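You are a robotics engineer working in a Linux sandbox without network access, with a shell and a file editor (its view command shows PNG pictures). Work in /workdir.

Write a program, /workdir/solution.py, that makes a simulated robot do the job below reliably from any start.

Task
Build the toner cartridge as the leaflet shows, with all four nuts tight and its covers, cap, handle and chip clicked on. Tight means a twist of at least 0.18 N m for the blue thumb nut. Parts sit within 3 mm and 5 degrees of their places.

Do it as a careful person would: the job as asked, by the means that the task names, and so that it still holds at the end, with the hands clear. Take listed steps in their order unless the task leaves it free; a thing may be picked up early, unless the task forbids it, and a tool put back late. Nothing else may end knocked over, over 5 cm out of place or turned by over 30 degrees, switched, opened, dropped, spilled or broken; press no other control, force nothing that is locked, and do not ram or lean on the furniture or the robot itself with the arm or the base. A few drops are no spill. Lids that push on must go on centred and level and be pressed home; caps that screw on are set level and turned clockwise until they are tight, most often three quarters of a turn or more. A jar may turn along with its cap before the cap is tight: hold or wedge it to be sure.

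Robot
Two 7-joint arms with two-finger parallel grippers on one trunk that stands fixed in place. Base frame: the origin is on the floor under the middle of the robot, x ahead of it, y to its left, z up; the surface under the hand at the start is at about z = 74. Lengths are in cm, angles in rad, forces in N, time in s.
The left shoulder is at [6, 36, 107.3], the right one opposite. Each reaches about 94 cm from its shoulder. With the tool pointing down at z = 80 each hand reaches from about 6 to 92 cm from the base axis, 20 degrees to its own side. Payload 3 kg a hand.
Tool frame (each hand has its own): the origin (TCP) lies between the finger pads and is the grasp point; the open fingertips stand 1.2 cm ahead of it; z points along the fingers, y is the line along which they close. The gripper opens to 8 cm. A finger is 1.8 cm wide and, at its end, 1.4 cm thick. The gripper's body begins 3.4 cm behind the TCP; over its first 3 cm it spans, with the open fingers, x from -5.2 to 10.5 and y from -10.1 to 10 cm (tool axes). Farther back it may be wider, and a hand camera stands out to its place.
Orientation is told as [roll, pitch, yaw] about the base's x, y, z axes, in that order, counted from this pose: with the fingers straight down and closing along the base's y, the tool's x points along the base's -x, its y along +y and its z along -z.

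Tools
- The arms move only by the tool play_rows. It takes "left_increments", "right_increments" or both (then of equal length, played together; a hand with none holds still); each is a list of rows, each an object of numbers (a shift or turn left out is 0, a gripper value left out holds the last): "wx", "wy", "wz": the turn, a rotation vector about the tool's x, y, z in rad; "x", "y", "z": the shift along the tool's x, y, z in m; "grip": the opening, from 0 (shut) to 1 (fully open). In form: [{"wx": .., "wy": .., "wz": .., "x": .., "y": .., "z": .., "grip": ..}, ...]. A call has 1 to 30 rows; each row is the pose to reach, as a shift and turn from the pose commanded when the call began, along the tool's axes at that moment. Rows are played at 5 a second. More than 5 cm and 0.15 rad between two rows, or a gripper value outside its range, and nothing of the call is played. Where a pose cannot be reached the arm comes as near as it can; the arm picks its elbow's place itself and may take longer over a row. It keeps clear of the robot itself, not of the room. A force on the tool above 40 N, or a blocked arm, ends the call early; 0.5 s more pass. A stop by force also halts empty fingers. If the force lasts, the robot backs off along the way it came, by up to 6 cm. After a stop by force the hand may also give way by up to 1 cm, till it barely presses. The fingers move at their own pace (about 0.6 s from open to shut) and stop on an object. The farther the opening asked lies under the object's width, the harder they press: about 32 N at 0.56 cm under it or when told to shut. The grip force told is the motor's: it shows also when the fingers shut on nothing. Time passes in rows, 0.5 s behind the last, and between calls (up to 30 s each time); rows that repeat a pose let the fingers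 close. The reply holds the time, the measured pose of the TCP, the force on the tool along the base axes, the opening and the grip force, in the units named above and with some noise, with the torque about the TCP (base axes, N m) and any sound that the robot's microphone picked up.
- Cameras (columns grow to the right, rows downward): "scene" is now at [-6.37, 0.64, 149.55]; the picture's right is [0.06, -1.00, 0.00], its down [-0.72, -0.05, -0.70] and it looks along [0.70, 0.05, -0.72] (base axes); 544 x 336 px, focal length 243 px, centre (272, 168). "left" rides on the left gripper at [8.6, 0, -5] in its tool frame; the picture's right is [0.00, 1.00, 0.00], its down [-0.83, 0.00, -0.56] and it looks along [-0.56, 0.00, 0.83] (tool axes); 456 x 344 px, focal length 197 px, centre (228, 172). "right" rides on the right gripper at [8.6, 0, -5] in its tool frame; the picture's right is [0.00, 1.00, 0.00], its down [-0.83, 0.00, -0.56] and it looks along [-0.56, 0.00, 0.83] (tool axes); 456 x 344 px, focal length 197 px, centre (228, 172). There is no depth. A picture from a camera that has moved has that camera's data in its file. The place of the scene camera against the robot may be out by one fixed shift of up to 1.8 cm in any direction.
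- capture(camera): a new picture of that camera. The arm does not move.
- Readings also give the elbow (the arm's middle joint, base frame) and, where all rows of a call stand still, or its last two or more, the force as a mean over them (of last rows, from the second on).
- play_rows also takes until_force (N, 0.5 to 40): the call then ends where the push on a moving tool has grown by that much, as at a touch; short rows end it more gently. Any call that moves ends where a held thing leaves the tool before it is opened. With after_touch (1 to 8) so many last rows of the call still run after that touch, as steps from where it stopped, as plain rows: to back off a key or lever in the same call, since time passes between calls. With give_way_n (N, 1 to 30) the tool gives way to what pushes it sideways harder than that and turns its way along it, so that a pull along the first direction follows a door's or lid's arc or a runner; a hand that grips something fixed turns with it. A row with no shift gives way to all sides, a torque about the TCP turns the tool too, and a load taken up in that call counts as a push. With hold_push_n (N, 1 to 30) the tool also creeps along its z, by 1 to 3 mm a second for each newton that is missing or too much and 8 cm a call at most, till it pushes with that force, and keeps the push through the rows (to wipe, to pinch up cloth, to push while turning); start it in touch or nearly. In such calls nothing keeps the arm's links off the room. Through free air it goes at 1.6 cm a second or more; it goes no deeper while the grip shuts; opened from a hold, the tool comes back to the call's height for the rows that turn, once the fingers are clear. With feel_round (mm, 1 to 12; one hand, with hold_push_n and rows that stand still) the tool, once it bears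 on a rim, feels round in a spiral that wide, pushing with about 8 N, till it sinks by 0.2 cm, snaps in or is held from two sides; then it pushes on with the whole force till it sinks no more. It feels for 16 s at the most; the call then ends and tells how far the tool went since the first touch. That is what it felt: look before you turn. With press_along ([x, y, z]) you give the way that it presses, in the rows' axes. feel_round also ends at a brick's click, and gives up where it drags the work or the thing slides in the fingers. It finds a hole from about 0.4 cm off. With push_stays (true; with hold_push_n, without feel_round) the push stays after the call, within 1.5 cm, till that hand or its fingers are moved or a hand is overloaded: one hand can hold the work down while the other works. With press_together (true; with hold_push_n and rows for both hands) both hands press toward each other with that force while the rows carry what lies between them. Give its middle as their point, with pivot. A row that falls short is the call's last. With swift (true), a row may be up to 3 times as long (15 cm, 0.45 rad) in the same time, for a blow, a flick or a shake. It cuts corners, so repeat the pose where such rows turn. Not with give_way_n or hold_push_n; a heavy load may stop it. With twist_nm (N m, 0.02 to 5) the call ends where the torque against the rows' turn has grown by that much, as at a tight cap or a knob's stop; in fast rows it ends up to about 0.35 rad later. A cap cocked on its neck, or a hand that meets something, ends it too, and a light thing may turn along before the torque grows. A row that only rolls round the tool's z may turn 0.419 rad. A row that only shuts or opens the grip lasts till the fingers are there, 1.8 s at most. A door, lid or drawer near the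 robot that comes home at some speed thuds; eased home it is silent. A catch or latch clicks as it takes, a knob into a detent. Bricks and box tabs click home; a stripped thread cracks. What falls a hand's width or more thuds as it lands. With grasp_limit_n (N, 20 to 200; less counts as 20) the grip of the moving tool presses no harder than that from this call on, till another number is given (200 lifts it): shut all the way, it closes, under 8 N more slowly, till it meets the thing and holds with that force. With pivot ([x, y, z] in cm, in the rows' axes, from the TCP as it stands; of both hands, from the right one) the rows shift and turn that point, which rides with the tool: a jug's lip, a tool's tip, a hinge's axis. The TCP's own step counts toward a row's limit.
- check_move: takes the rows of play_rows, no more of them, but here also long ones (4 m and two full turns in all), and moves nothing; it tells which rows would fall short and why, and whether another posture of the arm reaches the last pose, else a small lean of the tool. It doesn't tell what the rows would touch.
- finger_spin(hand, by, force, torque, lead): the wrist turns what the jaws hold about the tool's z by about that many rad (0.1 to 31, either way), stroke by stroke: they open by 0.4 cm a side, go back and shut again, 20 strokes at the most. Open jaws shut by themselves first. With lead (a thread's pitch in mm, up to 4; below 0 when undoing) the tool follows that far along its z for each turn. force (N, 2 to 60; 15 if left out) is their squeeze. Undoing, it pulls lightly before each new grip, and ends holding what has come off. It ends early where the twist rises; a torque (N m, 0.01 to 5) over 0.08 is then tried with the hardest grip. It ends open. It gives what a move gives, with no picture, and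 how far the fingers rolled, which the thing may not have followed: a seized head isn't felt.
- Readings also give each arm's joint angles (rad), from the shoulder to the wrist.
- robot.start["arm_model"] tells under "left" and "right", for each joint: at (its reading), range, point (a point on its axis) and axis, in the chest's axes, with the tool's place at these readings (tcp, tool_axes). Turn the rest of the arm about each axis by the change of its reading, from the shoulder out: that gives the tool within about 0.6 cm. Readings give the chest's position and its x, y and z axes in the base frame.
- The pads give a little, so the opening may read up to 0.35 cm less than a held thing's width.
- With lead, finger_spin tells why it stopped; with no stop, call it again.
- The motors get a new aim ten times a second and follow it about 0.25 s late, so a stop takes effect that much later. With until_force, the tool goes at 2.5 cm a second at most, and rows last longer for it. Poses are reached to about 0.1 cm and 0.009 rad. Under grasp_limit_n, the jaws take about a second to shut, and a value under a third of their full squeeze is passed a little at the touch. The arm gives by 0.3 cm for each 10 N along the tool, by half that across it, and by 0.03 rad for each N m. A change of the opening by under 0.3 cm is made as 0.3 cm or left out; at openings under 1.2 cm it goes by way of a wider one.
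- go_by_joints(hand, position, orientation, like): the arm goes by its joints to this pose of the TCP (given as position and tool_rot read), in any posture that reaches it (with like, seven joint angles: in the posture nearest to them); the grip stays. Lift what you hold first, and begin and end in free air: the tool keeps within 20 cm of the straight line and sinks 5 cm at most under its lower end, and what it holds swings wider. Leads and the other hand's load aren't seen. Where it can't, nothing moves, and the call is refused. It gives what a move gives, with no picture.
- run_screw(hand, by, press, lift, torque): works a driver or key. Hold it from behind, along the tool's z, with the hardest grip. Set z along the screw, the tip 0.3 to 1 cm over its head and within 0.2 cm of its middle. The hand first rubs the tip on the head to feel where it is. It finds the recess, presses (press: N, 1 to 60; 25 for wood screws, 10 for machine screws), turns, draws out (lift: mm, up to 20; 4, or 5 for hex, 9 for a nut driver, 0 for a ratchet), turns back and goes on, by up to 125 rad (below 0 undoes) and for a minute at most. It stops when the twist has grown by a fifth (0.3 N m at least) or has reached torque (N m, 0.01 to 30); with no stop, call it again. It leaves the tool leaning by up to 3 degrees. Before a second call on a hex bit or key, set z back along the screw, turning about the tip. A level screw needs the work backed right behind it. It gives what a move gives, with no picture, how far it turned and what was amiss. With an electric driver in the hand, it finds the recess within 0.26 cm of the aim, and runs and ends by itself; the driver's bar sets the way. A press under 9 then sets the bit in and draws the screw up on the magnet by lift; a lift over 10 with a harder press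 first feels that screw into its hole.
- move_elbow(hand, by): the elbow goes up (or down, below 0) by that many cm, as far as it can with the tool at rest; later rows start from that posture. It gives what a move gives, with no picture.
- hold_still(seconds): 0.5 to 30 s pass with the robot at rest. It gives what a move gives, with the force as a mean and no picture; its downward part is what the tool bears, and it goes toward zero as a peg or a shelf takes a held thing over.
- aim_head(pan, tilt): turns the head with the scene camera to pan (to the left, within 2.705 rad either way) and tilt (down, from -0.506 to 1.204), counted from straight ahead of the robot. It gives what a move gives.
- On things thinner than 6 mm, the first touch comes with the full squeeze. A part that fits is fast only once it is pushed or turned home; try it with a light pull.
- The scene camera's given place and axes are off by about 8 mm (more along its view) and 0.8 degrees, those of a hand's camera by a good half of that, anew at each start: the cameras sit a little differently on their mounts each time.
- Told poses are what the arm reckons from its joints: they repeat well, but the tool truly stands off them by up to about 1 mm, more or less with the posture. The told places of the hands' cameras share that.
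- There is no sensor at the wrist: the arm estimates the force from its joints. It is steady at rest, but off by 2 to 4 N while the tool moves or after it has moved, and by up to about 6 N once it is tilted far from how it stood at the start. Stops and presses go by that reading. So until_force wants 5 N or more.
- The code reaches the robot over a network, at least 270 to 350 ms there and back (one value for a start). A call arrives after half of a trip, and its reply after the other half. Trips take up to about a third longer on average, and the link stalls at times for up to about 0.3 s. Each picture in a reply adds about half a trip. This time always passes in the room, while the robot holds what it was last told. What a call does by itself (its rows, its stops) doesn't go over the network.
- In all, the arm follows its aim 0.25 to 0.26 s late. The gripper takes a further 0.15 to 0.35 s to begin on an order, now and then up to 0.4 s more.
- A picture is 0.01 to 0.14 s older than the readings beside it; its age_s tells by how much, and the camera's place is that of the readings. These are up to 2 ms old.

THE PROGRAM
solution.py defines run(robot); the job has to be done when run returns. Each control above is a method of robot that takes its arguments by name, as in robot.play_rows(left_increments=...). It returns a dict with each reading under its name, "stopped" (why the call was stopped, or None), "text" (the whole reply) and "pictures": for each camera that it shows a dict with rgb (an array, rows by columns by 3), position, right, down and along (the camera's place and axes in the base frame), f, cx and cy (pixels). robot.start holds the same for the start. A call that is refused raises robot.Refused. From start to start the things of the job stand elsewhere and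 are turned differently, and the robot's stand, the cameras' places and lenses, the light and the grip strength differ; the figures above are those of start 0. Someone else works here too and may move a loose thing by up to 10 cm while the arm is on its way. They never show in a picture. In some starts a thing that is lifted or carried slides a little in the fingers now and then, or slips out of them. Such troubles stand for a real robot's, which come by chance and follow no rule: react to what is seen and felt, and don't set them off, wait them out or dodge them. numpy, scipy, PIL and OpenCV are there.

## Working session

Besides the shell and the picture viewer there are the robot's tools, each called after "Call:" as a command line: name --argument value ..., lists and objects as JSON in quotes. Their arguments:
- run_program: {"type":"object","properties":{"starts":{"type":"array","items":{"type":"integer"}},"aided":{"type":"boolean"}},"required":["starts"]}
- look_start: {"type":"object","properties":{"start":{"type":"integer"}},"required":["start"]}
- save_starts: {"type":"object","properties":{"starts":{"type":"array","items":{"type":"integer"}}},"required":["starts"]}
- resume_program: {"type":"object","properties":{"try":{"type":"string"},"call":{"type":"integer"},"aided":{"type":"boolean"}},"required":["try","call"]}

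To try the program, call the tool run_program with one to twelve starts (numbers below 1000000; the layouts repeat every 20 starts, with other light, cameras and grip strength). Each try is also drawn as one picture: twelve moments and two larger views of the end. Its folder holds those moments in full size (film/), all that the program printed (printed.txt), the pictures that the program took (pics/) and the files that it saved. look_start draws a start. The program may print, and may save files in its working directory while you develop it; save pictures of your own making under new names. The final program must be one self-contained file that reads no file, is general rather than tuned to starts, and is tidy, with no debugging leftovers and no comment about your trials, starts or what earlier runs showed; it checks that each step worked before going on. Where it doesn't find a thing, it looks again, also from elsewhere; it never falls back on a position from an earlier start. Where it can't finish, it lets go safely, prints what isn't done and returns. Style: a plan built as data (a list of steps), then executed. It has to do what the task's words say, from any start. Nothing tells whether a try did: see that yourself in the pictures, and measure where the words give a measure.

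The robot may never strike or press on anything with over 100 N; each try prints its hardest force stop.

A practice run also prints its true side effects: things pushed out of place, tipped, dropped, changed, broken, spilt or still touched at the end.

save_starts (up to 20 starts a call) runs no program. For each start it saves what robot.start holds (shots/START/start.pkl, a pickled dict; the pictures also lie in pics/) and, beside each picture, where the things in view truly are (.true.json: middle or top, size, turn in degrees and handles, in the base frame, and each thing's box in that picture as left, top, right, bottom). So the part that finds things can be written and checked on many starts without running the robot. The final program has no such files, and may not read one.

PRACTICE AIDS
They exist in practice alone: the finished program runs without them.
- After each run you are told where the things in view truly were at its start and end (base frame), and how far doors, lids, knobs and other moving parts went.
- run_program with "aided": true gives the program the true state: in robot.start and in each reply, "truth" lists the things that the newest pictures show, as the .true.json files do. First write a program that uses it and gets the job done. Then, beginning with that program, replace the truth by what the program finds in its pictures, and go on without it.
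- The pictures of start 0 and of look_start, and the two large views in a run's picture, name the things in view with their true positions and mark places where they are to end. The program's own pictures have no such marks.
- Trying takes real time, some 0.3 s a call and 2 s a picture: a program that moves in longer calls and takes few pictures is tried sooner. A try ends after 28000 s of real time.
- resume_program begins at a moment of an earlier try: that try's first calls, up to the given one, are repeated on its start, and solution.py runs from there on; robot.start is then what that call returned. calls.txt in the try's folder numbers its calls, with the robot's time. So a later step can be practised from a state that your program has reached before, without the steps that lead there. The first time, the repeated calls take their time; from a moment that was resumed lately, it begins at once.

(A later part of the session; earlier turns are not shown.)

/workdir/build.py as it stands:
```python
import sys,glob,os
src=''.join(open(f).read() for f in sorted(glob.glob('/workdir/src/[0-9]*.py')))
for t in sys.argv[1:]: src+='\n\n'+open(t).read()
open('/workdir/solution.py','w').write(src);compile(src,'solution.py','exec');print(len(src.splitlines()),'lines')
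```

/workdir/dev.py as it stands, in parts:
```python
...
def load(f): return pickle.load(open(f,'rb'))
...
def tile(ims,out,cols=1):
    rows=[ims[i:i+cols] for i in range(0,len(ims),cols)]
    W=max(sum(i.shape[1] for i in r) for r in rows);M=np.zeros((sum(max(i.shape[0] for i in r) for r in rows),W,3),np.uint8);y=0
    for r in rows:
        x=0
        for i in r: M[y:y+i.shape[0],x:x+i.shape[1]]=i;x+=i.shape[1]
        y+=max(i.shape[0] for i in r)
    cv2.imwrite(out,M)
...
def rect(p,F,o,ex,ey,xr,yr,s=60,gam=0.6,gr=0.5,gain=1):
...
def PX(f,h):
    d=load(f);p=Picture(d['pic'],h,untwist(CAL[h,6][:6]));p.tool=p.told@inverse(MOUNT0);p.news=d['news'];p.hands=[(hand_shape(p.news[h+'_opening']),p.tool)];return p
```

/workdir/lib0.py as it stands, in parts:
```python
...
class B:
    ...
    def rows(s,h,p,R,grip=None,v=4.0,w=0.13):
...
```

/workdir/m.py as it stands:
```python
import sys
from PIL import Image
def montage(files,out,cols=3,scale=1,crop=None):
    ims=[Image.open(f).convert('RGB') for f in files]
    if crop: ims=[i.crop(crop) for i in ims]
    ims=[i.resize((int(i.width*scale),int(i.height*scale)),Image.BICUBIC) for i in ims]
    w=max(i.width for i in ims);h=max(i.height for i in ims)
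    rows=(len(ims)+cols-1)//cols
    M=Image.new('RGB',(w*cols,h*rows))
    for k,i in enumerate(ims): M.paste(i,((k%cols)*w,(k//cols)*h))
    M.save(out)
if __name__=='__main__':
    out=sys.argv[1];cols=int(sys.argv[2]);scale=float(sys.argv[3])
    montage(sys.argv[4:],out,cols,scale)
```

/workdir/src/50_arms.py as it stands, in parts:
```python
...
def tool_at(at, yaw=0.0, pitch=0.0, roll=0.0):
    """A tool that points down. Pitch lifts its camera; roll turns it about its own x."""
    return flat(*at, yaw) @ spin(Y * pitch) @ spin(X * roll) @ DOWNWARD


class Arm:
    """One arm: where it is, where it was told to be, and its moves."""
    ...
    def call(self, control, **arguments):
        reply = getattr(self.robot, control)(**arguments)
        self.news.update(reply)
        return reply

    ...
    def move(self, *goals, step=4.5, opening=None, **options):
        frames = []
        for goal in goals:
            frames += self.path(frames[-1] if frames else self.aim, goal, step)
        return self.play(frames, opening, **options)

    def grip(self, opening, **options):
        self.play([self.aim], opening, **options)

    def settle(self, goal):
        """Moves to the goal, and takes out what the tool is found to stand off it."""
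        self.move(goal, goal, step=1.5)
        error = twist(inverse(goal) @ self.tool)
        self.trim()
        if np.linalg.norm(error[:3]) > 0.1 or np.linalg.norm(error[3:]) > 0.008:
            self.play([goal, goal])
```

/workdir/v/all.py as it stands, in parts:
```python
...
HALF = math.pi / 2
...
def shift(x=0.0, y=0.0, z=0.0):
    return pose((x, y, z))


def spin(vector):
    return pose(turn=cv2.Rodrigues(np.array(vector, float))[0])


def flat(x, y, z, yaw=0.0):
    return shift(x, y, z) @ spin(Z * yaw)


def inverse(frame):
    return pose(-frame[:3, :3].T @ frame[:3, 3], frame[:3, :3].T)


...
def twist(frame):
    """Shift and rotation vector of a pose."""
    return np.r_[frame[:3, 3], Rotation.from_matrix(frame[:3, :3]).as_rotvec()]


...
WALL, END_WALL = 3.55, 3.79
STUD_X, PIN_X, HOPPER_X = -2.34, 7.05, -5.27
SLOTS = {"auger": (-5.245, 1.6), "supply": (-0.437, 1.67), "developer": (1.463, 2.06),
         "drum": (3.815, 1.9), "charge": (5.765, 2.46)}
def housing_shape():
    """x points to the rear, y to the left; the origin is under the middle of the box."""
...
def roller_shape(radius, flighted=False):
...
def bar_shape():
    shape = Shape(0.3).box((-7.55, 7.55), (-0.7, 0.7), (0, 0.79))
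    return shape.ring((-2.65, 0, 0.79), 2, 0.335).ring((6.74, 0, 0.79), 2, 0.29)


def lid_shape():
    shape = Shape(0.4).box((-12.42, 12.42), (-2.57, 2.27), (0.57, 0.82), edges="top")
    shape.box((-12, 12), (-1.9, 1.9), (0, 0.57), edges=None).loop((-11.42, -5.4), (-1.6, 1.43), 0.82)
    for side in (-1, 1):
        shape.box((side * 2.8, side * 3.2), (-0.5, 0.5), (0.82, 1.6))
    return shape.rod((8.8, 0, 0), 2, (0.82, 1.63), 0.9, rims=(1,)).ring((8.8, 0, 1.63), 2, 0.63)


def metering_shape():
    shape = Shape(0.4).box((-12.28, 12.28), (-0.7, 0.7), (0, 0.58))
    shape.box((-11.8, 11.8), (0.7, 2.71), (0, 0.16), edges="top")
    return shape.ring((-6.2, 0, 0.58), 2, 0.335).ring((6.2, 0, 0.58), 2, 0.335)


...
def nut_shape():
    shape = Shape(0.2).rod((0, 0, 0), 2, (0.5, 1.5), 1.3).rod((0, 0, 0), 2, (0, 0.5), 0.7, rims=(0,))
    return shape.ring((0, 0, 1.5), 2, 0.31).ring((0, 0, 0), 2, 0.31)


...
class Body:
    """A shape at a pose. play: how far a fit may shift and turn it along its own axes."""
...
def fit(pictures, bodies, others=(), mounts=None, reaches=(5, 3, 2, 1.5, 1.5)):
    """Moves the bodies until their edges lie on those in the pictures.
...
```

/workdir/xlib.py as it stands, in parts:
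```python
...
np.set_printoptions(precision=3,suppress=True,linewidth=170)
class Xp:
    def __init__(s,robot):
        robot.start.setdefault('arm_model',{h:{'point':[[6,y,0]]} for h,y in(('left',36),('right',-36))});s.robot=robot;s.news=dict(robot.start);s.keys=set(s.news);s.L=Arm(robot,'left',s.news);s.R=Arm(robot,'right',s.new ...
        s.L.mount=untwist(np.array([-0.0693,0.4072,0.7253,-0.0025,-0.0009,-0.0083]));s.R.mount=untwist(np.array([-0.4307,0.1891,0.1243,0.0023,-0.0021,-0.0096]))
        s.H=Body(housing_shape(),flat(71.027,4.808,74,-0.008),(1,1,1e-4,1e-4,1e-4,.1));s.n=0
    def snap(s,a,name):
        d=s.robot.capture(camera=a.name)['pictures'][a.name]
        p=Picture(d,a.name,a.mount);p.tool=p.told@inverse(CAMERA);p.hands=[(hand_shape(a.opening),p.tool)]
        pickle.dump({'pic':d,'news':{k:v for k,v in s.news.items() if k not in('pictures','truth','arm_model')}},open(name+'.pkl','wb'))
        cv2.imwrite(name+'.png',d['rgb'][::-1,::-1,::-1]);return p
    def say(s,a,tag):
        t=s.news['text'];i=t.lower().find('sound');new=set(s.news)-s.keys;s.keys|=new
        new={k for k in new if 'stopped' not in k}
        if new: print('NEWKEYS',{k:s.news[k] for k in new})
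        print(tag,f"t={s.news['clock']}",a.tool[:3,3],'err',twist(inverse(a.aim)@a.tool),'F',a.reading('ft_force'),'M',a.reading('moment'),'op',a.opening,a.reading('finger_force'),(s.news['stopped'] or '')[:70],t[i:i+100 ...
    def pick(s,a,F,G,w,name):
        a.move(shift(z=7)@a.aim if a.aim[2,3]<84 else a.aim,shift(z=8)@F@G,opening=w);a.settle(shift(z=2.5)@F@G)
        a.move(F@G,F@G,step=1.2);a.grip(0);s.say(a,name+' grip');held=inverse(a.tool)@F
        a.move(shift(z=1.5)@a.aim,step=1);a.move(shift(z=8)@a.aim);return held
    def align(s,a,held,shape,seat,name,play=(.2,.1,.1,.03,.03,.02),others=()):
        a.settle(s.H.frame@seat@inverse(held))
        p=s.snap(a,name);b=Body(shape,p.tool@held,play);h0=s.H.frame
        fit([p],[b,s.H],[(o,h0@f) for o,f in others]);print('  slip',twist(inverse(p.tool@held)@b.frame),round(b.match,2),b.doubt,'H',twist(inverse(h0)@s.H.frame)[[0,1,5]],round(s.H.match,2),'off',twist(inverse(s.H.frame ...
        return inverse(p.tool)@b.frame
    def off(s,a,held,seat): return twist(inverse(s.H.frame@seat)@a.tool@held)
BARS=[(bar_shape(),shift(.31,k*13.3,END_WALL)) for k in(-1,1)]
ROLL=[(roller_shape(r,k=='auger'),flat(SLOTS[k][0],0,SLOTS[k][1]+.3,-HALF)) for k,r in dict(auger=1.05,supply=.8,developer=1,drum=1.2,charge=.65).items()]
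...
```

Call:
resume_program --try "010_start203" --call 182

```text
start 203: the program ran to its end; ended at 607 s after 61 calls; force stops 0; side effects: none; picture: runs/011_start203/film.png
truly, at the start (base frame, cm): cartridge housing middle [70.2, 4.8, 76.9], turned -90.0 degrees; toner auger middle [64.9, 50.1, 76.6], turned 0.0 degrees; supply roller middle [64.9, 44.9, 76.6], turned 0.0 degrees; developer roller middle [64.9, 39.7, 76.6], turned 0.0 degrees; imaging drum middle [64.9, 34.3, 76.6], turned 0.0 degrees; charge roller middle [64.9, 29.1, 76.6], turned 0.0 degrees; metering bar middle [67.0, -30.6, 75.8], turned 0.0 degrees; bearing bar middle [59.0, -36.2, 75.9], turned -90.0 degrees; bearing bar middle [75.0, -36.2, 75.9], turned -90.0 degrees; hopper lid middle [67.0, -15.3, 76.3], turned 0.0 degrees; drum guard middle [67.0, -23.2, 76.5], turned 0.0 degrees; blue thumb nut middle [57.4, 17.7, 75.3], turned -90.0 degrees; blue thumb nut middle [57.4, 5.7, 75.3], turned -90.0 degrees; blue thumb nut middle [57.4, 11.7, 75.3], turned -90.0 degrees; blue thumb nut middle [53.0, 12.2, 75.3], turned 139.0 degrees; filler cap middle [52.6, -3.8, 75.3], turned -146.0 degrees
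truly, at the end (base frame, cm): cartridge housing middle [70.2, 4.6, 76.9], turned -91.0 degrees; toner auger middle [65.8, 4.7, 75.9], turned -91.0 degrees; supply roller middle [70.6, 4.6, 76.0], turned -91.0 degrees; developer roller middle [72.5, 4.6, 76.4], turned -91.0 degrees; imaging drum middle [74.9, 4.5, 76.2], turned -91.0 degrees; charge roller middle [76.8, 4.5, 76.8], turned -91.0 degrees; metering bar middle [69.9, 4.5, 77.9], turned -91.0 degrees; bearing bar middle [71.0, -8.7, 78.2], turned -91.0 degrees; bearing bar middle [71.7, 17.8, 78.2], turned -91.0 degrees; hopper lid middle [65.7, 4.7, 78.1], turned -92.0 degrees; drum guard middle [67.0, -23.2, 76.5], turned 0.0 degrees; blue thumb nut middle [57.4, 17.7, 75.3], turned -90.0 degrees; blue thumb nut middle [68.7, -1.6, 78.9], turned -115.0 degrees; blue thumb nut middle [57.4, 11.7, 75.3], turned -90.0 degrees; blue thumb nut middle [53.0, 12.2, 75.3], turned 139.0 degrees; filler cap middle [52.6, -3.8, 75.3], turned -146.0 degrees
80.73] err [0. 0. 0. 0. 0. 0.] F [0.9, -0.2, 0.9] M [0.12, 0.05, 0.3] op 2.5 43.8 stopped in row 9 (right hand): the force on the tool changed by as muc 
  got [ 0.109  0.013  0.638  0.005 -0.001 -0.002]
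clock: 391.1
left_position: [44.63, 47.8, 96.42]
left_tool_rot: [-0.002, -0.092, -0.005]
left_ft_force: [0.8, -0.5, 1.4]
left_mean force: [0.83, -0.31, 1.37]
left_moment: [0.15, 0.14, 0.05]
left_opening: 2.98
left_finger_force: 0.1
left_joint angles: [-0.113, -0.307, -0.202, 2.731, -0.054, 0.625, -0.272]
left_elbow: [3.9, 37.4, 139.89]
right_position: [68.79, -1.4, 80.67]
right_tool_rot: [0.012, 0
NEWKEYS {'fingers rolled': 6.301, 'strokes': 4}
spin t=391.1 [68.79 -1.4  80.67] err [0. 0. 0. 0. 0. 0.] F [2.0, 0.1, -0.6] M [-0.05, 0.19, 0.0] op 3.94 0.0  
  got [ 0.057 -0.003  0.578  0.008 -0.    -0.021]
clock: 457.0
left_position: [44.63, 47.8, 96.43]
left_tool_rot: [-0.002, -0.092, -0.005]
left_ft_force: [0.9, -0.2, 1.1]
left_mean force: [0.81, -0.1, 1.14]
left_moment: [0.07, 0.09, 0.07]
left_opening: 2.98
left_finger_force: 0.0
left_joint angles: [-0.113, -0.307, -0.202, 2.731, -0.054, 0.625, -0.272]
left_elbow: [3.99, 37.39, 139.9]
right_position: [68.85, -1.29, 80.4]
right_tool_rot: [-0.003, 
spin t=457.0 [68.85 -1.29 80.4 ] err [0. 0. 0. 0. 0. 0.] F [1.4, 0.4, 0.2] M [0.12, 0.01, -0.09] op 4.01 0.1  
  got [ 0.042  0.044  0.308 -0.     0.011 -1.603]
clock: 533.3
left_position: [44.63, 47.8, 96.43]
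left_tool_rot: [-0.002, -0.092, -0.005]
left_ft_force: [0.3, 0.2, 0.8]
left_mean force: [0.43, 0.28, 0.84]
left_moment: [0.06, 0.02, -0.01]
left_opening: 2.98
left_finger_force: 0.1
left_joint angles: [-0.113, -0.307, -0.202, 2.731, -0.054, 0.625, -0.272]
left_elbow: [3.99, 37.39, 139.9]
right_position: [68.74, -1.57, 80.22]
right_tool_rot: [0.012, 
spin t=533.3 [68.74 -1.57 80.22] err [0. 0. 0. 0. 0. 0.] F [2.1, 0.4, 0.8] M [0.02, 0.29, 0.06] op 3.98 0.1  
  got [-0.004 -0.201  0.128  0.01   0.005 -0.604]
clock: 605.5
left_position: [44.63, 47.8, 96.42]
left_tool_rot: [-0.002, -0.092, -0.005]
left_ft_force: [0.6, -0.9, 0.1]
left_mean force: [0.52, -0.78, -0.06]
left_moment: [0.1, 0.07, -0.03]
left_opening: 2.98
left_finger_force: 0.1
left_joint angles: [-0.113, -0.307, -0.202, 2.731, -0.054, 0.625, -0.272]
left_elbow: [3.99, 37.39, 139.9]
right_position: [68.73, -1.6, 80.27]
right_tool_rot: [-0.012
spin t=605.5 [68.73 -1.6  80.27] err [0. 0. 0. 0. 0. 0.] F [1.5, 0.9, 0.6] M [-0.05, 0.19, -0.03] op 3.89 0.0  
  got [-0.13  -0.183  0.179  0.008 -0.025  3.001]
```

```bash
cd /workdir; grep -v -E "^(left_|right_|clock|chest|head)" runs/011_start203/printed.txt | cut -c1-230 | head -32;python3 m.py v/a.png 4 1 runs/011_start203/{lid0,lid1,lid2,met0,met1,nut0,nut1,nut5}.png; python3 - <<'E'
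from dev import *
for k in(2,3,4,5):
    t=load(f'runs/011_start203/nut{k}.pkl')['news'];print(t['stopped'],[l for l in t['text'].split('\n') if not l.startswith(('left_','right_','chest','head','clock'))])
E
```

```text
NEWKEYS {'left_mean force': [1.4, -1.9, 0.68], "right joints allow a turn about the tool's z of": [3.84, -2.967], 'right_mean force': [1.46, -0.16, 1.0]}
lid grip t=288.6 [ 66.93 -15.26  77.71] err [ 0.05   0.11  -0.07   0.002  0.002 -0.001] F [1.8, 0.2, 0.5] M [0.08, 0.21, -0.01] op 6.36 44.4  
  slip [-0.104  0.024  0.012 -0.006  0.003  0.002] 0.79 [0.019 0.019 0.012 0.004 0.002 0.003] H [ 0.01  -0.052  0.001] 0.84 off [-0.093 -0.093  0.017 -0.008 -0.001  0.006]
  at [-0.037 -0.081  1.012  0.001 -0.    -0.002]
lower t=301.9 [65.91  4.89 79.48] err [0. 0. 0. 0. 0. 0.] F [0.2, -0.5, 0.4] M [0.25, -0.03, 0.12] op 6.36 43.8 stopped in row 8 (right hand): the force on the tool changed by as muc 
  got [-0.024 -0.045  0.302 -0.001  0.003 -0.002]
press t=304.0 [65.91  4.91 79.47] err [-0.    0.02 -0.24  0.   -0.   -0.  ] F [-2.8, -2.3, 6.2] M [0.33, 0.06, 0.22] op 6.36 43.8  
  got [-0.044 -0.046  0.292 -0.001  0.003 -0.002] [1.46, -0.16, 1.0]
press t=305.6 [65.93  4.92 79.46] err [-0.021  0.029 -0.48  -0.    -0.002 -0.002] F [-3.3, -2.8, 11.0] M [0.15, 0.13, 0.22] op 6.36 44.2  
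  got [-0.054 -0.021  0.282  0.001  0.003  0.   ] [1.46, -0.16, 1.0]
press t=307.2 [65.95  4.93 79.46] err [-0.042  0.039 -0.73  -0.    -0.004 -0.002] F [-4.0, -3.6, 13.9] M [0.18, 0.04, 0.28] op 6.36 44.2  
  got [-0.064  0.003  0.282  0.003  0.003  0.   ] [1.46, -0.16, 1.0]
press t=308.8 [65.95  4.93 79.45] err [-0.042  0.039 -0.97  -0.    -0.004 -0.002] F [-4.5, -3.2, 19.0] M [0.13, 0.04, 0.25] op 6.36 44.2  
  got [-0.064  0.003  0.272  0.003  0.003  0.   ] [1.46, -0.16, 1.0]
right joints allow a turn about the tool's z of: [1.745, -4.712]
stops so far: 3, the hardest at 49 N
NEWKEYS {'heard': 'snap'}
meter grip t=322.2 [ 67.   -31.57  76.96] err [-0.007  0.027  0.     0.004  0.003 -0.001] F [0.3, -1.3, 0.6] M [0.22, -0.05, 0.09] op 1.3 43.9  
  slip [-0.039  0.011  0.007 -0.015  0.002  0.002] 0.88 [0.022 0.006 0.023 0.009 0.002 0.001] H [-0.098 -0.03  -0.   ] 0.99 off [-0.094  0.07  -0.024 -0.015  0.003  0.004]
  at [-0.029  0.019  2.077  0.003 -0.002 -0.005]
lower t=335.6 [68.91  4.79 80.86] err [0. 0. 0. 0. 0. 0.] F [1.3, 0.2, -0.5] M [0.12, -0.05, 0.1] op 1.3 44.0 stopped in row 4 (right hand): the force on the tool changed by as muc 
  got [-0.037  0.049  1.857  0.003 -0.004 -0.005]
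nut grip t=348.8 [57.37  5.71 76.56] err [ 0.05   0.01  -0.04  -0.005  0.     0.   ] F [0.5, 0.4, -1.4] M [0.07, 0.01, 0.1] op 2.5 43.8  
  slip [ 0.017  0.015 -0.002  0.001 -0.003 -0.   ] 0.9 [0.076 0.027 0.047 0.016 0.014 0.   ] H [0.007 0.029 0.   ] 0.94 off [-0.011 -0.024  0.052  0.005 -0.001 -0.004]
  at [ 0.019 -0.016  1.588  0.006 -0.001 -0.002]
lower t=360.8 [68.84 -1.38 80.73] err [0. 0. 0. 0. 0. 0.] F [0.9, -0.2, 0.9] M [0.12, 0.05, 0.3] op 2.5 43.8 stopped in row 9 (right hand): the force on the tool changed by as muc 
  got [ 0.109  0.013  0.638  0.005 -0.001 -0.002]
NEWKEYS {'fingers rolled': 6.301, 'strokes': 4}
spin t=391.1 [68.79 -1.4  80.67] err [0. 0. 0. 0. 0. 0.] F [2.0, 0.1, -0.6] M [-0.05, 0.19, 0.0] op 3.94 0.0  
  got [ 0.057 -0.003  0.578  0.008 -0.    -0.021]
spin t=457.0 [68.85 -1.29 80.4 ] err [0. 0. 0. 0. 0. 0.] F [1.4, 0.4, 0.2] M [0.12, 0.01, -0.09] op 4.01 0.1  
  got [ 0.042  0.044  0.308 -0.     0.011 -1.603]
None ['stops so far: 3, the hardest at 49 N', 'fingers rolled: 6.301', 'strokes: 4']
None ['stops so far: 3, the hardest at 49 N', 'fingers rolled: 17.279', 'strokes: 7']
None ['stops so far: 3, the hardest at 49 N', 'fingers rolled: 15.394', 'strokes: 7']
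None ['stops so far: 3, the hardest at 49 N', 'fingers rolled: 5.585', 'strokes: 8']
```

View /workdir/v/a.png

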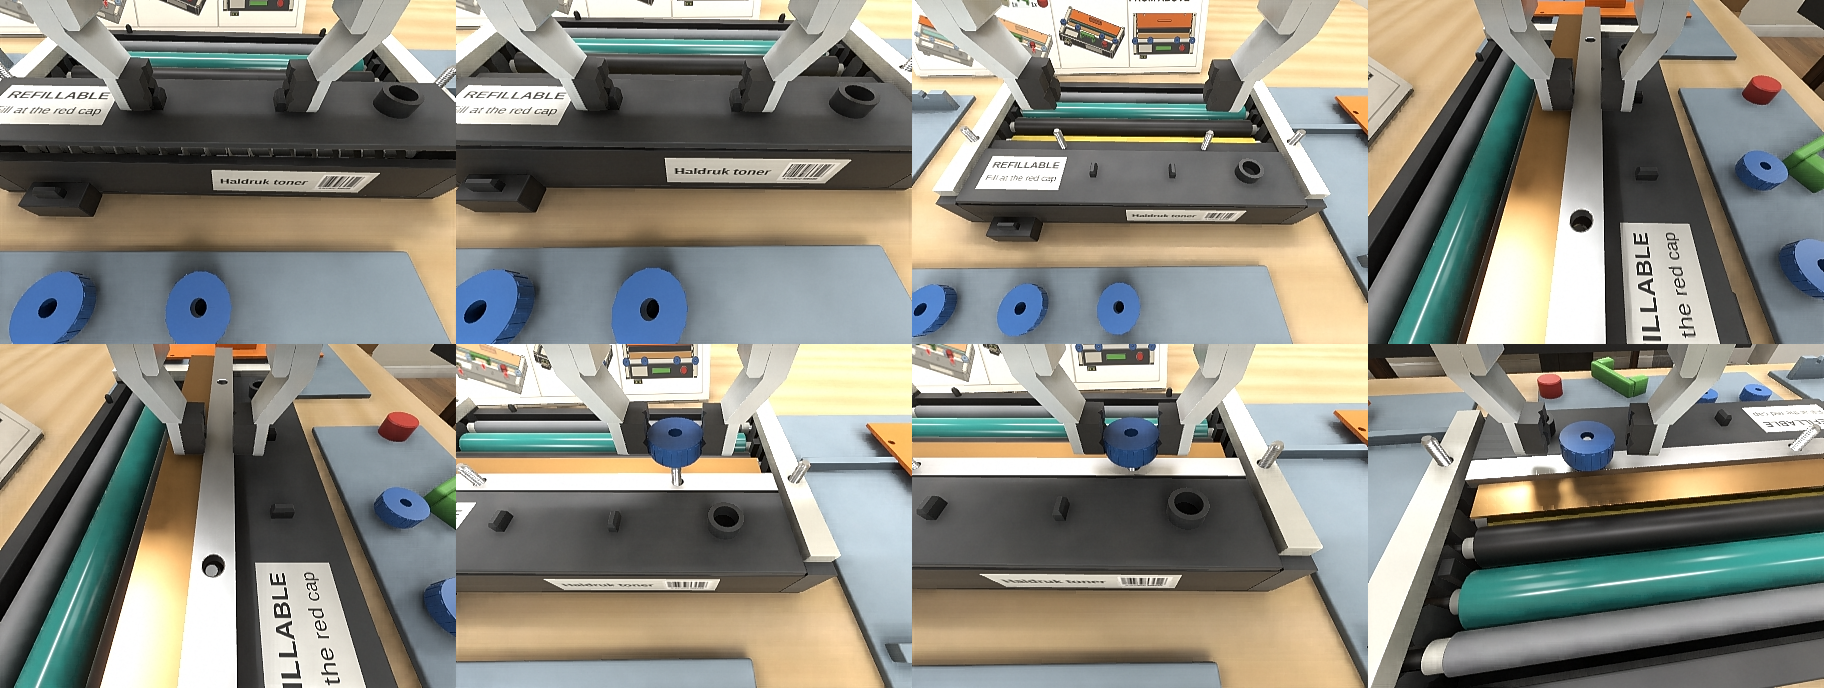

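```bash
cd /workdir; grep -n -B1 -A1 -i "snap\|heard" runs/011_start203/calls.txt | head; sed -n 188,212p runs/011_start203/calls.txt | tr '\n' ';'; python3 - <<'E'
from dev import *
O=lambda H:[(roller_shape(1),H.frame@flat(SLOTS[k][0],0,SLOTS[k][1]+.3,-HALF)) for k in SLOTS]+[(bar_shape(),H.frame@shift(.31,k*13.3,END_WALL)) for k in(-1,1)]
ims=[]
for f in('lid1','lid2','nut0'):
    p=PX(f'runs/011_start203/{f}.pkl','right');print(p.news.get('heard'))
    H=Body(housing_shape(),flat(71.2,4.8,74,-.014),(1,1,1e-4,1e-4,1e-4,.1));b=Body(lid_shape(),H.frame@flat(HOPPER_X,0,WALL-.3,-HALF),(.3,.3,.3,.05,.05,.05))
    fit([p],[H,b],O(H));print(f,twist(H.frame),twist(inverse(H.frame@flat(HOPPER_X,0,WALL-.57,-HALF))@b.frame),b.match,b.doubt)
    ims.append(rect(p,H.frame,(-7.84,0,0),-Y,Z,(-15,15),(0,5.5),55,gain=1.6))
tile(ims,'v/a.png')
E
```

```text
188 289.9 s play_rows;189 291.0 s play_rows;190 294.4 s play_rows;191 296.3 s play_rows;192 297.5 s play_rows;193 297.8 s capture;194 299.2 s play_rows;195 301.9 s play_rows;196 302.2 s capture;197 304.0 s play_rows;198 305.6 s play_rows;199 307.2 s play_rows;200 308.8 s play_rows;201 309.9 s play_rows;202 312.1 s play_rows;203 313.3 s play_rows;204 313.6 s capture;205 317.3 s play_rows;206 319.2 s play_rows;207 320.8 s play_rows;208 322.2 s play_rows;209 323.4 s play_rows;210 324.7 s play_rows;211 327.9 s play_rows;212 329.7 s play_rows;None
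lid1 [71.215  4.782 74.     0.     0.    -0.013] [-0.027  0.026  0.322 -0.004  0.001 -0.004] 0.7256049813169586 [0.019 0.021 0.012 0.005 0.002 0.003]
snap
lid2 [71.209  4.804 74.     0.     0.    -0.013] [-0.027  0.031  0.295 -0.011  0.001 -0.003] 0.8805920880896644 [0.016 0.018 0.02  0.006 0.003 0.002]
snap
nut0 [71.218  4.791 74.     0.     0.    -0.014] [-0.034  0.063  0.36   0.103 -0.008 -0.006] 0.7076291376801884 [0.018 0.015 0.024 0.008 0.004 0.002]
```

View /workdir/v/a.png

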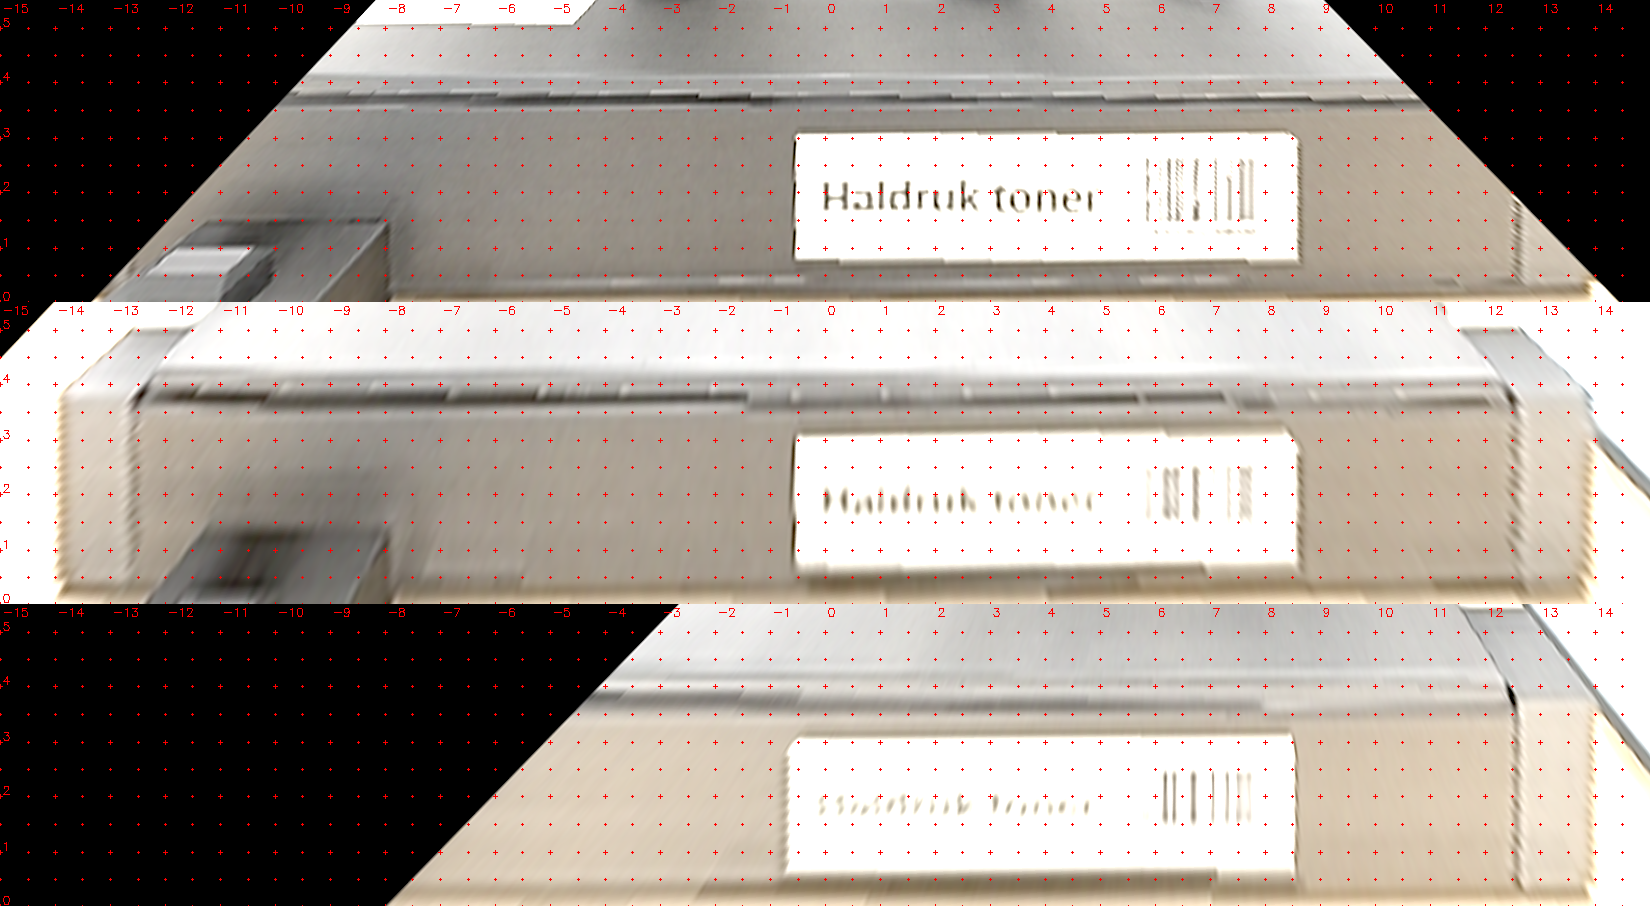

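```bash
cd /workdir; python3 - <<'E'
s=open('xlib.py').read()
s=s.replace("class Xp:","""_call=Arm.call
def _c(self,control,**a):
    r=_call(self,control,**a)
    if r.get('heard'): print('   HEARD',r['heard'],r['clock'])
    return r
Arm.call=_c
class Xp:""")
open('xlib.py','w').write(s)
E
cat > x3.py <<'E'
def run(robot):
    x=Xp(robot);L,R=x.L,x.R
    x.H.frame=flat(71.21,4.79,74,-0.013);O=ROLL+BARS
    seat=flat(HOPPER_X,0,WALL-.57,-HALF);held=inverse(R.tool)@x.H.frame@shift(z=.3)@seat
    for k in range(8):
        R.move(shift(z=-.25)@R.aim,shift(z=-.25)@R.aim,shift(z=-.25)@R.aim,step=.1);x.say(R,'press');print('  got',x.off(R,held,seat))
        if x.news['stopped']: print(x.news['stopped']);break
    x.snap(R,'lid1')
    R.move(shift(z=.1)@R.tool);x.say(R,'up');R.grip(7.4);x.say(R,'open');R.move(shift(z=7)@R.aim);p=x.snap(R,'lid2')
    b=Body(lid_shape(),x.H.frame@seat,(.3,.3,.3,.05,.05,.05));fit([p],[x.H,b],[(o,x.H.frame@f) for o,f in O]);print(twist(inverse(x.H.frame@seat)@b.frame),b.match)
    R.move(R.aim)
E
python3 build.py xlib.py x3.py
```

```text
605 lines
```

Call:
resume_program --try "011_start203" --call 195

```text
start 203: the program ran to its end; ended at 322 s after 14 calls; force stops 0; side effects: none; picture: runs/012_start203/film.png
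truly, at the start (base frame, cm): cartridge housing middle [70.2, 4.8, 76.9], turned -90.0 degrees; toner auger middle [64.9, 50.1, 76.6], turned 0.0 degrees; supply roller middle [64.9, 44.9, 76.6], turned 0.0 degrees; developer roller middle [64.9, 39.7, 76.6], turned 0.0 degrees; imaging drum middle [64.9, 34.3, 76.6], turned 0.0 degrees; charge roller middle [64.9, 29.1, 76.6], turned 0.0 degrees; metering bar middle [67.0, -30.6, 75.8], turned 0.0 degrees; bearing bar middle [59.0, -36.2, 75.9], turned -90.0 degrees; bearing bar middle [75.0, -36.2, 75.9], turned -90.0 degrees; hopper lid middle [67.0, -15.3, 76.3], turned 0.0 degrees; drum guard middle [67.0, -23.2, 76.5], turned 0.0 degrees; blue thumb nut middle [57.4, 17.7, 75.3], turned -90.0 degrees; blue thumb nut middle [57.4, 5.7, 75.3], turned -90.0 degrees; blue thumb nut middle [57.4, 11.7, 75.3], turned -90.0 degrees; blue thumb nut middle [53.0, 12.2, 75.3], turned 139.0 degrees; filler cap middle [52.6, -3.8, 75.3], turned -146.0 degrees
truly, at the end (base frame, cm): cartridge housing middle [70.5, 4.9, 76.9], turned -91.0 degrees; toner auger middle [66.1, 5.0, 75.9], turned -91.0 degrees; supply roller middle [70.8, 4.9, 76.0], turned -91.0 degrees; developer roller middle [72.8, 4.9, 76.4], turned -91.0 degrees; imaging drum middle [75.2, 4.9, 76.2], turned -91.0 degrees; charge roller middle [77.1, 4.9, 76.8], turned -91.0 degrees; metering bar middle [67.0, -30.6, 75.8], turned 0.0 degrees; bearing bar middle [71.5, -8.4, 78.2], turned -91.0 degrees; bearing bar middle [71.9, 18.2, 78.2], turned -90.0 degrees; hopper lid middle [65.9, 5.0, 78.0], turned -91.0 degrees; drum guard middle [67.0, -23.2, 76.5], turned 0.0 degrees; blue thumb nut middle [57.4, 17.7, 75.3], turned -90.0 degrees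; blue thumb nut middle [57.4, 5.7, 75.3], turned -90.0 degrees; blue thumb nut middle [57.4, 11.7, 75.3], turned -90.0 degrees; blue thumb nut middle [53.0, 12.2, 75.3], turned 139.0 degrees; filler cap middle [52.6, -3.8, 75.3], turned -146.0 degrees
NEWKEYS {'right_mean force': [-1.26, -1.32, 5.04], 'left_mean force': [1.36, -2.03, 1.01]}
press t=303.8 [65.91  4.91 79.48] err [-0.001  0.019 -0.25  -0.     0.     0.   ] F [-0.4, -1.0, 3.3] M [0.26, -0.02, 0.22] op 6.36 44.1  
  got [-0.02 -0.    0.3   0.    0.    0.  ]
press t=305.6 [65.93  4.92 79.47] err [-0.021  0.029 -0.49  -0.    -0.001 -0.002] F [-1.4, -1.5, 8.9] M [0.1, 0.01, 0.25] op 6.36 44.0  
  got [-0.03   0.022  0.29   0.001 -0.     0.002]
press t=307.4 [65.94  4.92 79.46] err [-0.032  0.029 -0.73  -0.    -0.003  0.   ] F [-2.1, -0.9, 13.3] M [0.14, 0.0, 0.21] op 6.36 43.8  
  got [-0.03   0.036  0.28   0.003 -0.    -0.   ]
press t=309.2 [65.94  4.93 79.45] err [-0.033  0.039 -0.97  -0.    -0.005 -0.002] F [-4.4, -2.3, 18.4] M [0.09, 0.01, 0.22] op 6.36 44.3  
  got [-0.04   0.041  0.27   0.005 -0.     0.002]
press t=311.0 [65.95  4.93 79.45] err [-0.044  0.038 -1.22  -0.    -0.005 -0.002] F [-6.2, -3.4, 22.1] M [0.06, 0.01, 0.26] op 6.36 44.0  
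  got [-0.041  0.051  0.27   0.005 -0.     0.002]
   HEARD snap 312.8
NEWKEYS {'heard': 'snap'}
press t=312.8 [65.92  4.91 79.36] err [-0.015  0.017 -1.38  -0.001 -0.007 -0.002] F [-8.1, -5.4, 24.1] M [0.05, 0.13, 0.25] op 6.36 44.0  
  got [-0.022  0.025  0.18   0.007  0.001  0.002]
press t=314.6 [66.05  4.97 79.28] err [-0.145  0.079 -1.55  -0.002 -0.008  0.   ] F [-5.8, -3.9, 26.8] M [-0.07, 0.19, 0.23] op 6.36 43.4  
  got [-0.086  0.157  0.1    0.008  0.002  0.   ]
press t=316.4 [66.05  4.98 79.28] err [-0.146  0.089 -1.8   -0.002 -0.008  0.   ] F [-8.4, -5.7, 32.4] M [-0.08, 0.24, 0.23] op 6.36 44.4  
  got [-0.096  0.156  0.1    0.008  0.002  0.   ]
up t=317.8 [66.05  4.97 79.28] err [ 0.001 -0.01   0.1   -0.     0.001 -0.   ] F [1.1, 1.3, -1.2] M [0.04, 0.13, 0.19] op 6.36 43.9  
open t=319.2 [66.04  4.96 79.36] err [ 0.01  -0.02   0.02  -0.     0.001 -0.   ] F [-0.3, 0.6, 0.2] M [0.06, 0.03, 0.12] op 7.37 0.1  
[ 0.018 -0.002  0.187 -0.01   0.003 -0.001] 0.8771204969416627
```

```bash
cd /workdir; python3 - <<'E'
from dev import *
O=lambda H:[(roller_shape(1),H.frame@flat(SLOTS[k][0],0,SLOTS[k][1]+.3,-HALF)) for k in SLOTS]+[(bar_shape(),H.frame@shift(.31,k*13.3,END_WALL)) for k in(-1,1)]
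ims=[]
for f in('011_start203/lid1','012_start203/lid1','011_start203/lid2','012_start203/lid2'):
    p=PX(f'runs/{f}.pkl','right')
    H=Body(housing_shape(),flat(71.25,4.85,74,-.012),(1,1,1e-4,1e-4,1e-4,.1));b=Body(lid_shape(),H.frame@flat(HOPPER_X,0,WALL-.35,-HALF),(.3,.3,.3,.01,.05,.05))
    fit([p],[H,b],O(H));print(f,twist(H.frame),twist(inverse(H.frame@flat(HOPPER_X,0,WALL-.57,-HALF))@b.frame),b.match,b.doubt)
    ims.append(rect(p,H.frame,(-7.84,0,0),-Y,Z,(-14,14),(2.5,5),60,gain=1.3))
tile(ims,'v/a.png')
E
```

```text
011_start203/lid1 [71.215  4.782 74.     0.     0.    -0.013] [-0.029  0.029  0.321 -0.003  0.001 -0.004] 0.7243991536724966 [0.019 0.02  0.012 0.004 0.002 0.003]
012_start203/lid1 [71.36   4.879 74.    -0.    -0.    -0.015] [-0.014 -0.042  0.214  0.007  0.    -0.002] 0.6387809410876398 [0.019 0.022 0.014 0.005 0.002 0.003]
011_start203/lid2 [71.209  4.804 74.     0.     0.    -0.013] [-0.025  0.041  0.288 -0.006  0.002 -0.003] 0.8784172521425743 [0.016 0.016 0.019 0.005 0.003 0.002]
012_start203/lid2 [71.343  4.874 74.    -0.     0.    -0.014] [ 0.004  0.005  0.185 -0.006  0.003 -0.001] 0.8810203890215264 [0.017 0.016 0.02  0.006 0.003 0.002]
```

View /workdir/v/a.png

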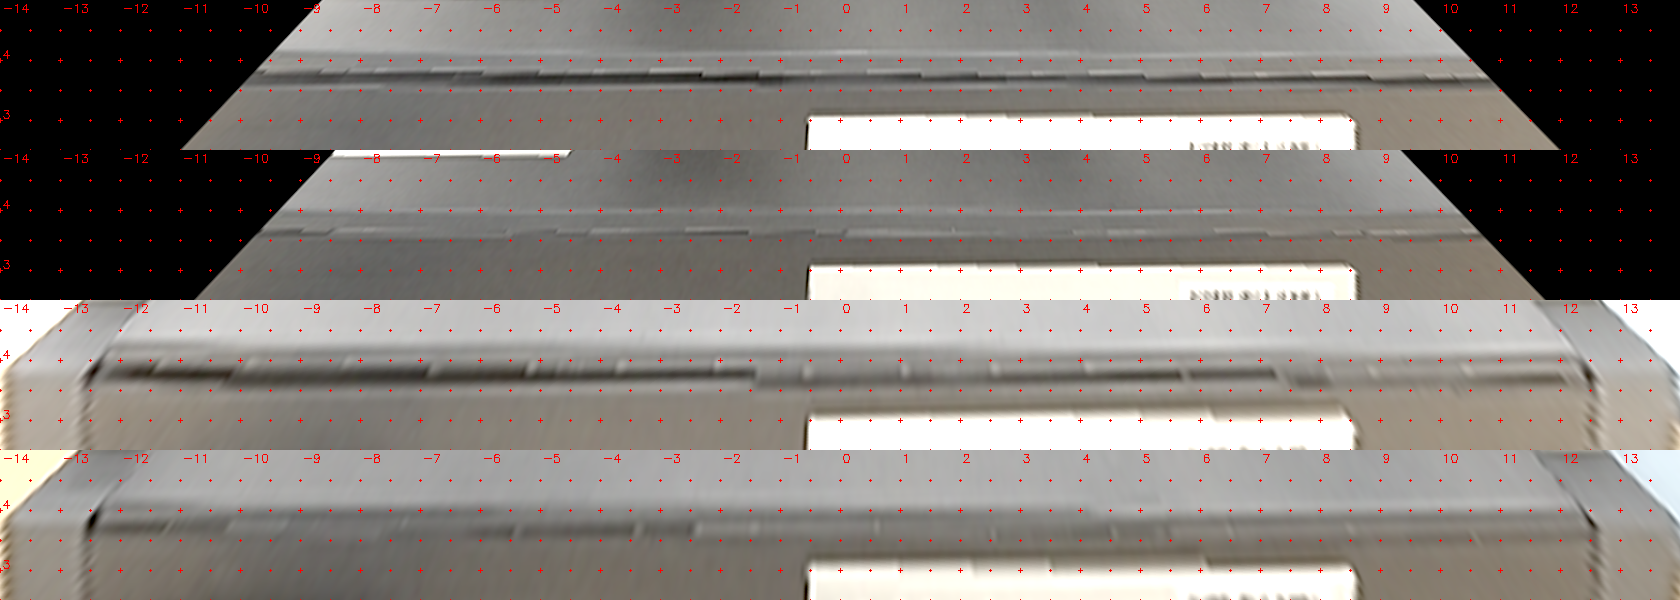

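```bash
cd /workdir
tail -1 runs/012_start203/calls.txt
cat > x4.py <<'E'
def stroke(a,by,back=True,**o):
    n=math.ceil(abs(by)/.41);rows=[dict(wz=by*(i+1)/n,z=by*(i+1)/n/6.283/1000) for i in range(n)]
    if back:
        z=rows[-1]['z'];rows+=[dict(wz=by,z=z),dict(wz=by,z=z,grip=3.3/8)]+[dict(wz=by*(n-i-1)/n,z=z) for i in range(n)]+[dict(z=z),dict(z=z,grip=0)]
    r=a.call('play_rows',**{a.name+'_increments':rows},**o)
    a.aim=a.tool if r['stopped'] else a.aim@shift(z=rows[-1]['z']*100)@spin(Z*rows[-1].get('wz',0))
    return r['stopped']
def run(robot):
    x=Xp(robot);L,R=x.L,x.R
    x.H.frame=flat(71.34,4.87,74,-0.014);O=ROLL+BARS+[(lid_shape(),flat(HOPPER_X,0,3.18,-HALF))]
    held=x.pick(R,flat(66.993,-31.597,75.5,-.003),tool_at((0,0,.24+1.22),0),2.6,'meter')
    seat=flat(STUD_X,0,3.6,-HALF)
    R.move(x.H.frame@shift(z=7)@seat@inverse(held))
    held=x.align(R,held,metering_shape(),shift(z=2.4)@seat,'met0',others=O);S=x.H.frame@seat
    R.settle(shift(z=2.1)@S@inverse(held));print('  at',x.off(R,held,seat))
    R.move(shift(z=.25)@S@inverse(held),step=.2,until_force=12);x.say(R,'lower');print('  got',x.off(R,held,seat));x.snap(R,'met1')
    R.grip(2);R.move(shift(z=7)@R.aim);O=O+[(metering_shape(),seat)]
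    held=x.pick(R,flat(57.42,5.7,74.6,0),tool_at((0,0,.7+1.22),0),4,'nut')
    seat=flat(STUD_X,-6.2,4.2,3.4)
    R.move(x.H.frame@shift(z=7)@seat@inverse(held))
    held=x.align(R,held,nut_shape(),shift(z=2)@seat,'nut0',others=O,play=(.2,.1,.1,.03,.03,1e-4));S=x.H.frame@seat
    R.settle(shift(z=1.6)@S@inverse(held));print('  at',x.off(R,held,seat))
    R.move(shift(z=.4)@S@inverse(held),step=.2);x.say(R,'lower');print('  got',x.off(R,held,seat),x.news["right joints allow a turn about the tool's z of"])
    for k in range(10):
        st=stroke(R,4.9,twist_nm=.25);x.say(R,f'stroke{k}');print('  got',x.off(R,held,seat))
        if st: print(st);break
    x.snap(R,'nut1');R.move(R.aim,R.aim,R.aim);x.say(R,'rest')
E
python3 build.py xlib.py x4.py
```

```text
209 322.0 s play_rows
621 lines
```

Call:
resume_program --try "012_start203" --call 209

```text
start 203: the program ran to its end; ended at 407 s after 34 calls; force stops 0; side effects: ton nut is still touched; picture: runs/013_start203/film.png
truly, at the start (base frame, cm): cartridge housing middle [70.2, 4.8, 76.9], turned -90.0 degrees; toner auger middle [64.9, 50.1, 76.6], turned 0.0 degrees; supply roller middle [64.9, 44.9, 76.6], turned 0.0 degrees; developer roller middle [64.9, 39.7, 76.6], turned 0.0 degrees; imaging drum middle [64.9, 34.3, 76.6], turned 0.0 degrees; charge roller middle [64.9, 29.1, 76.6], turned 0.0 degrees; metering bar middle [67.0, -30.6, 75.8], turned 0.0 degrees; bearing bar middle [59.0, -36.2, 75.9], turned -90.0 degrees; bearing bar middle [75.0, -36.2, 75.9], turned -90.0 degrees; hopper lid middle [67.0, -15.3, 76.3], turned 0.0 degrees; drum guard middle [67.0, -23.2, 76.5], turned 0.0 degrees; blue thumb nut middle [57.4, 17.7, 75.3], turned -90.0 degrees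; blue thumb nut middle [57.4, 5.7, 75.3], turned -90.0 degrees; blue thumb nut middle [57.4, 11.7, 75.3], turned -90.0 degrees; blue thumb nut middle [53.0, 12.2, 75.3], turned 139.0 degrees; filler cap middle [52.6, -3.8, 75.3], turned -146.0 degrees
truly, at the end (base frame, cm): cartridge housing middle [70.3, 4.9, 76.9], turned -91.0 degrees; toner auger middle [65.9, 5.0, 75.9], turned -91.0 degrees; supply roller middle [70.6, 5.0, 76.0], turned -91.0 degrees; developer roller middle [72.5, 4.9, 76.4], turned -91.0 degrees; imaging drum middle [75.0, 4.9, 76.2], turned -91.0 degrees; charge roller middle [76.9, 4.9, 76.8], turned -91.0 degrees; metering bar middle [70.0, 4.9, 77.9], turned -92.0 degrees; bearing bar middle [71.1, -8.4, 78.2], turned -91.0 degrees; bearing bar middle [71.8, 18.1, 78.2], turned -91.0 degrees; hopper lid middle [65.7, 5.0, 78.0], turned -91.0 degrees; drum guard middle [67.0, -23.2, 76.5], turned 0.0 degrees; blue thumb nut middle [57.4, 17.7, 75.3], turned -90.0 degrees; blue thumb nut middle [68.8, -1.2, 79.2], turned 29.0 degrees; blue thumb nut middle [57.4, 11.7, 75.3], turned -90.0 degrees; blue thumb nut middle [53.0, 12.2, 75.3], turned 139.0 degrees; filler cap middle [52.6, -3.8, 75.3], turned -146.0 degrees
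meter grip t=331.6 [ 67.02 -31.57  77.04] err [-0.027  0.027 -0.08   0.002  0.002 -0.005] F [0.6, 0.4, 0.5] M [-0.08, 0.06, -0.06] op 1.3 44.0  
  slip [-0.046  0.014  0.025 -0.011  0.001  0.004] 0.89 [0.021 0.007 0.025 0.009 0.002 0.001] H [-0.016 -0.    -0.001] 1.0 off [-0.098 -0.02   0.097 -0.008  0.002  0.003]
  at [ 0.043  0.031  2.085 -0.007  0.001  0.004]
lower t=343.9 [69.05  4.77 79.35] err [-0.065  0.071  0.016 -0.001  0.002 -0.004] F [2.5, 0.2, 0.2] M [0.11, 0.35, 0.12] op 1.3 44.5  
  got [0.062 0.073 0.235 0.001 0.001 0.004]
nut grip t=356.1 [57.42  5.7  76.51] err [ 0.     0.     0.01  -0.    -0.004 -0.002] F [1.2, 0.2, 0.1] M [0.06, 0.11, 0.26] op 2.5 44.2  
  slip [-0.015  0.005 -0.     0.002  0.002 -0.   ] 0.95 [0.073 0.026 0.045 0.014 0.011 0.   ] H [-0.048 -0.019  0.002] 0.99 off [-0.13  -0.04   0.033  0.006  0.002 -0.007]
  at [ 0.023  0.052  1.57  -0.004  0.002  0.003]
lower t=370.9 [68.91 -1.32 80.69] err [ 0.064  0.02  -0.18  -0.004 -0.005 -0.003] F [2.4, -2.0, 4.4] M [-0.16, 0.32, 0.16] op 2.5 44.0  
  got [-0.056  0.027  0.58   0.004 -0.005  0.003] [5.411, -1.047]
stroke0 t=379.3 [68.83 -1.27 80.46] err [ 0.    -0.048 -0.028 -0.005 -0.003 -0.005] F [1.1, 0.3, 1.8] M [-0.19, 0.16, 0.11] op 2.45 43.9  
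  got [ 0.006 -0.039  0.35   0.005 -0.003  0.005]
stroke1 t=387.7 [68.85 -1.31 80.38] err [ 0.01  -0.004 -0.026  0.001 -0.001  0.   ] F [-0.2, -3.6, 2.7] M [0.13, 0.05, 0.07] op 2.47 44.2  
  got [-0.008 -0.007  0.27  -0.001 -0.001 -0.   ]
stroke2 t=396.1 [68.83 -1.28 80.26] err [-0.001 -0.038  0.016 -0.001 -0.003  0.002] F [1.3, -0.5, 0.0] M [0.05, 0.03, 0.04] op 2.5 43.6  
  got [ 0.008 -0.035  0.15   0.002 -0.003 -0.002]
stroke3 t=403.7 [68.8  -1.26 80.12] err [-0.024 -0.064  0.079  0.002  0.001  0.002] F [2.0, -0.6, 0.7] M [-0.03, 0.23, -0.04] op 2.45 43.5  
  got [ 0.025 -0.068  0.01  -0.001  0.001 -0.002]
stroke4 t=405.0 [68.79 -1.23 80.12] err [0. 0. 0. 0. 0. 0.] F [0.4, -1.0, -0.6] M [0.05, 0.02, 0.12] op 2.45 44.7 stopped in row 3 (right hand): the torque grew by the amount asked; th 
  got [ 0.032 -0.088  0.01   0.002  0.001 -0.532]
stopped in row 3 (right hand): the torque grew by the amount asked; the commanded pose is now the measured one
rest t=406.9 [68.79 -1.23 80.12] err [ 0.  0.  0. -0.  0. -0.] F [-0.1, 0.5, -0.6] M [0.03, 0.03, 0.1] op 2.45 44.3
```

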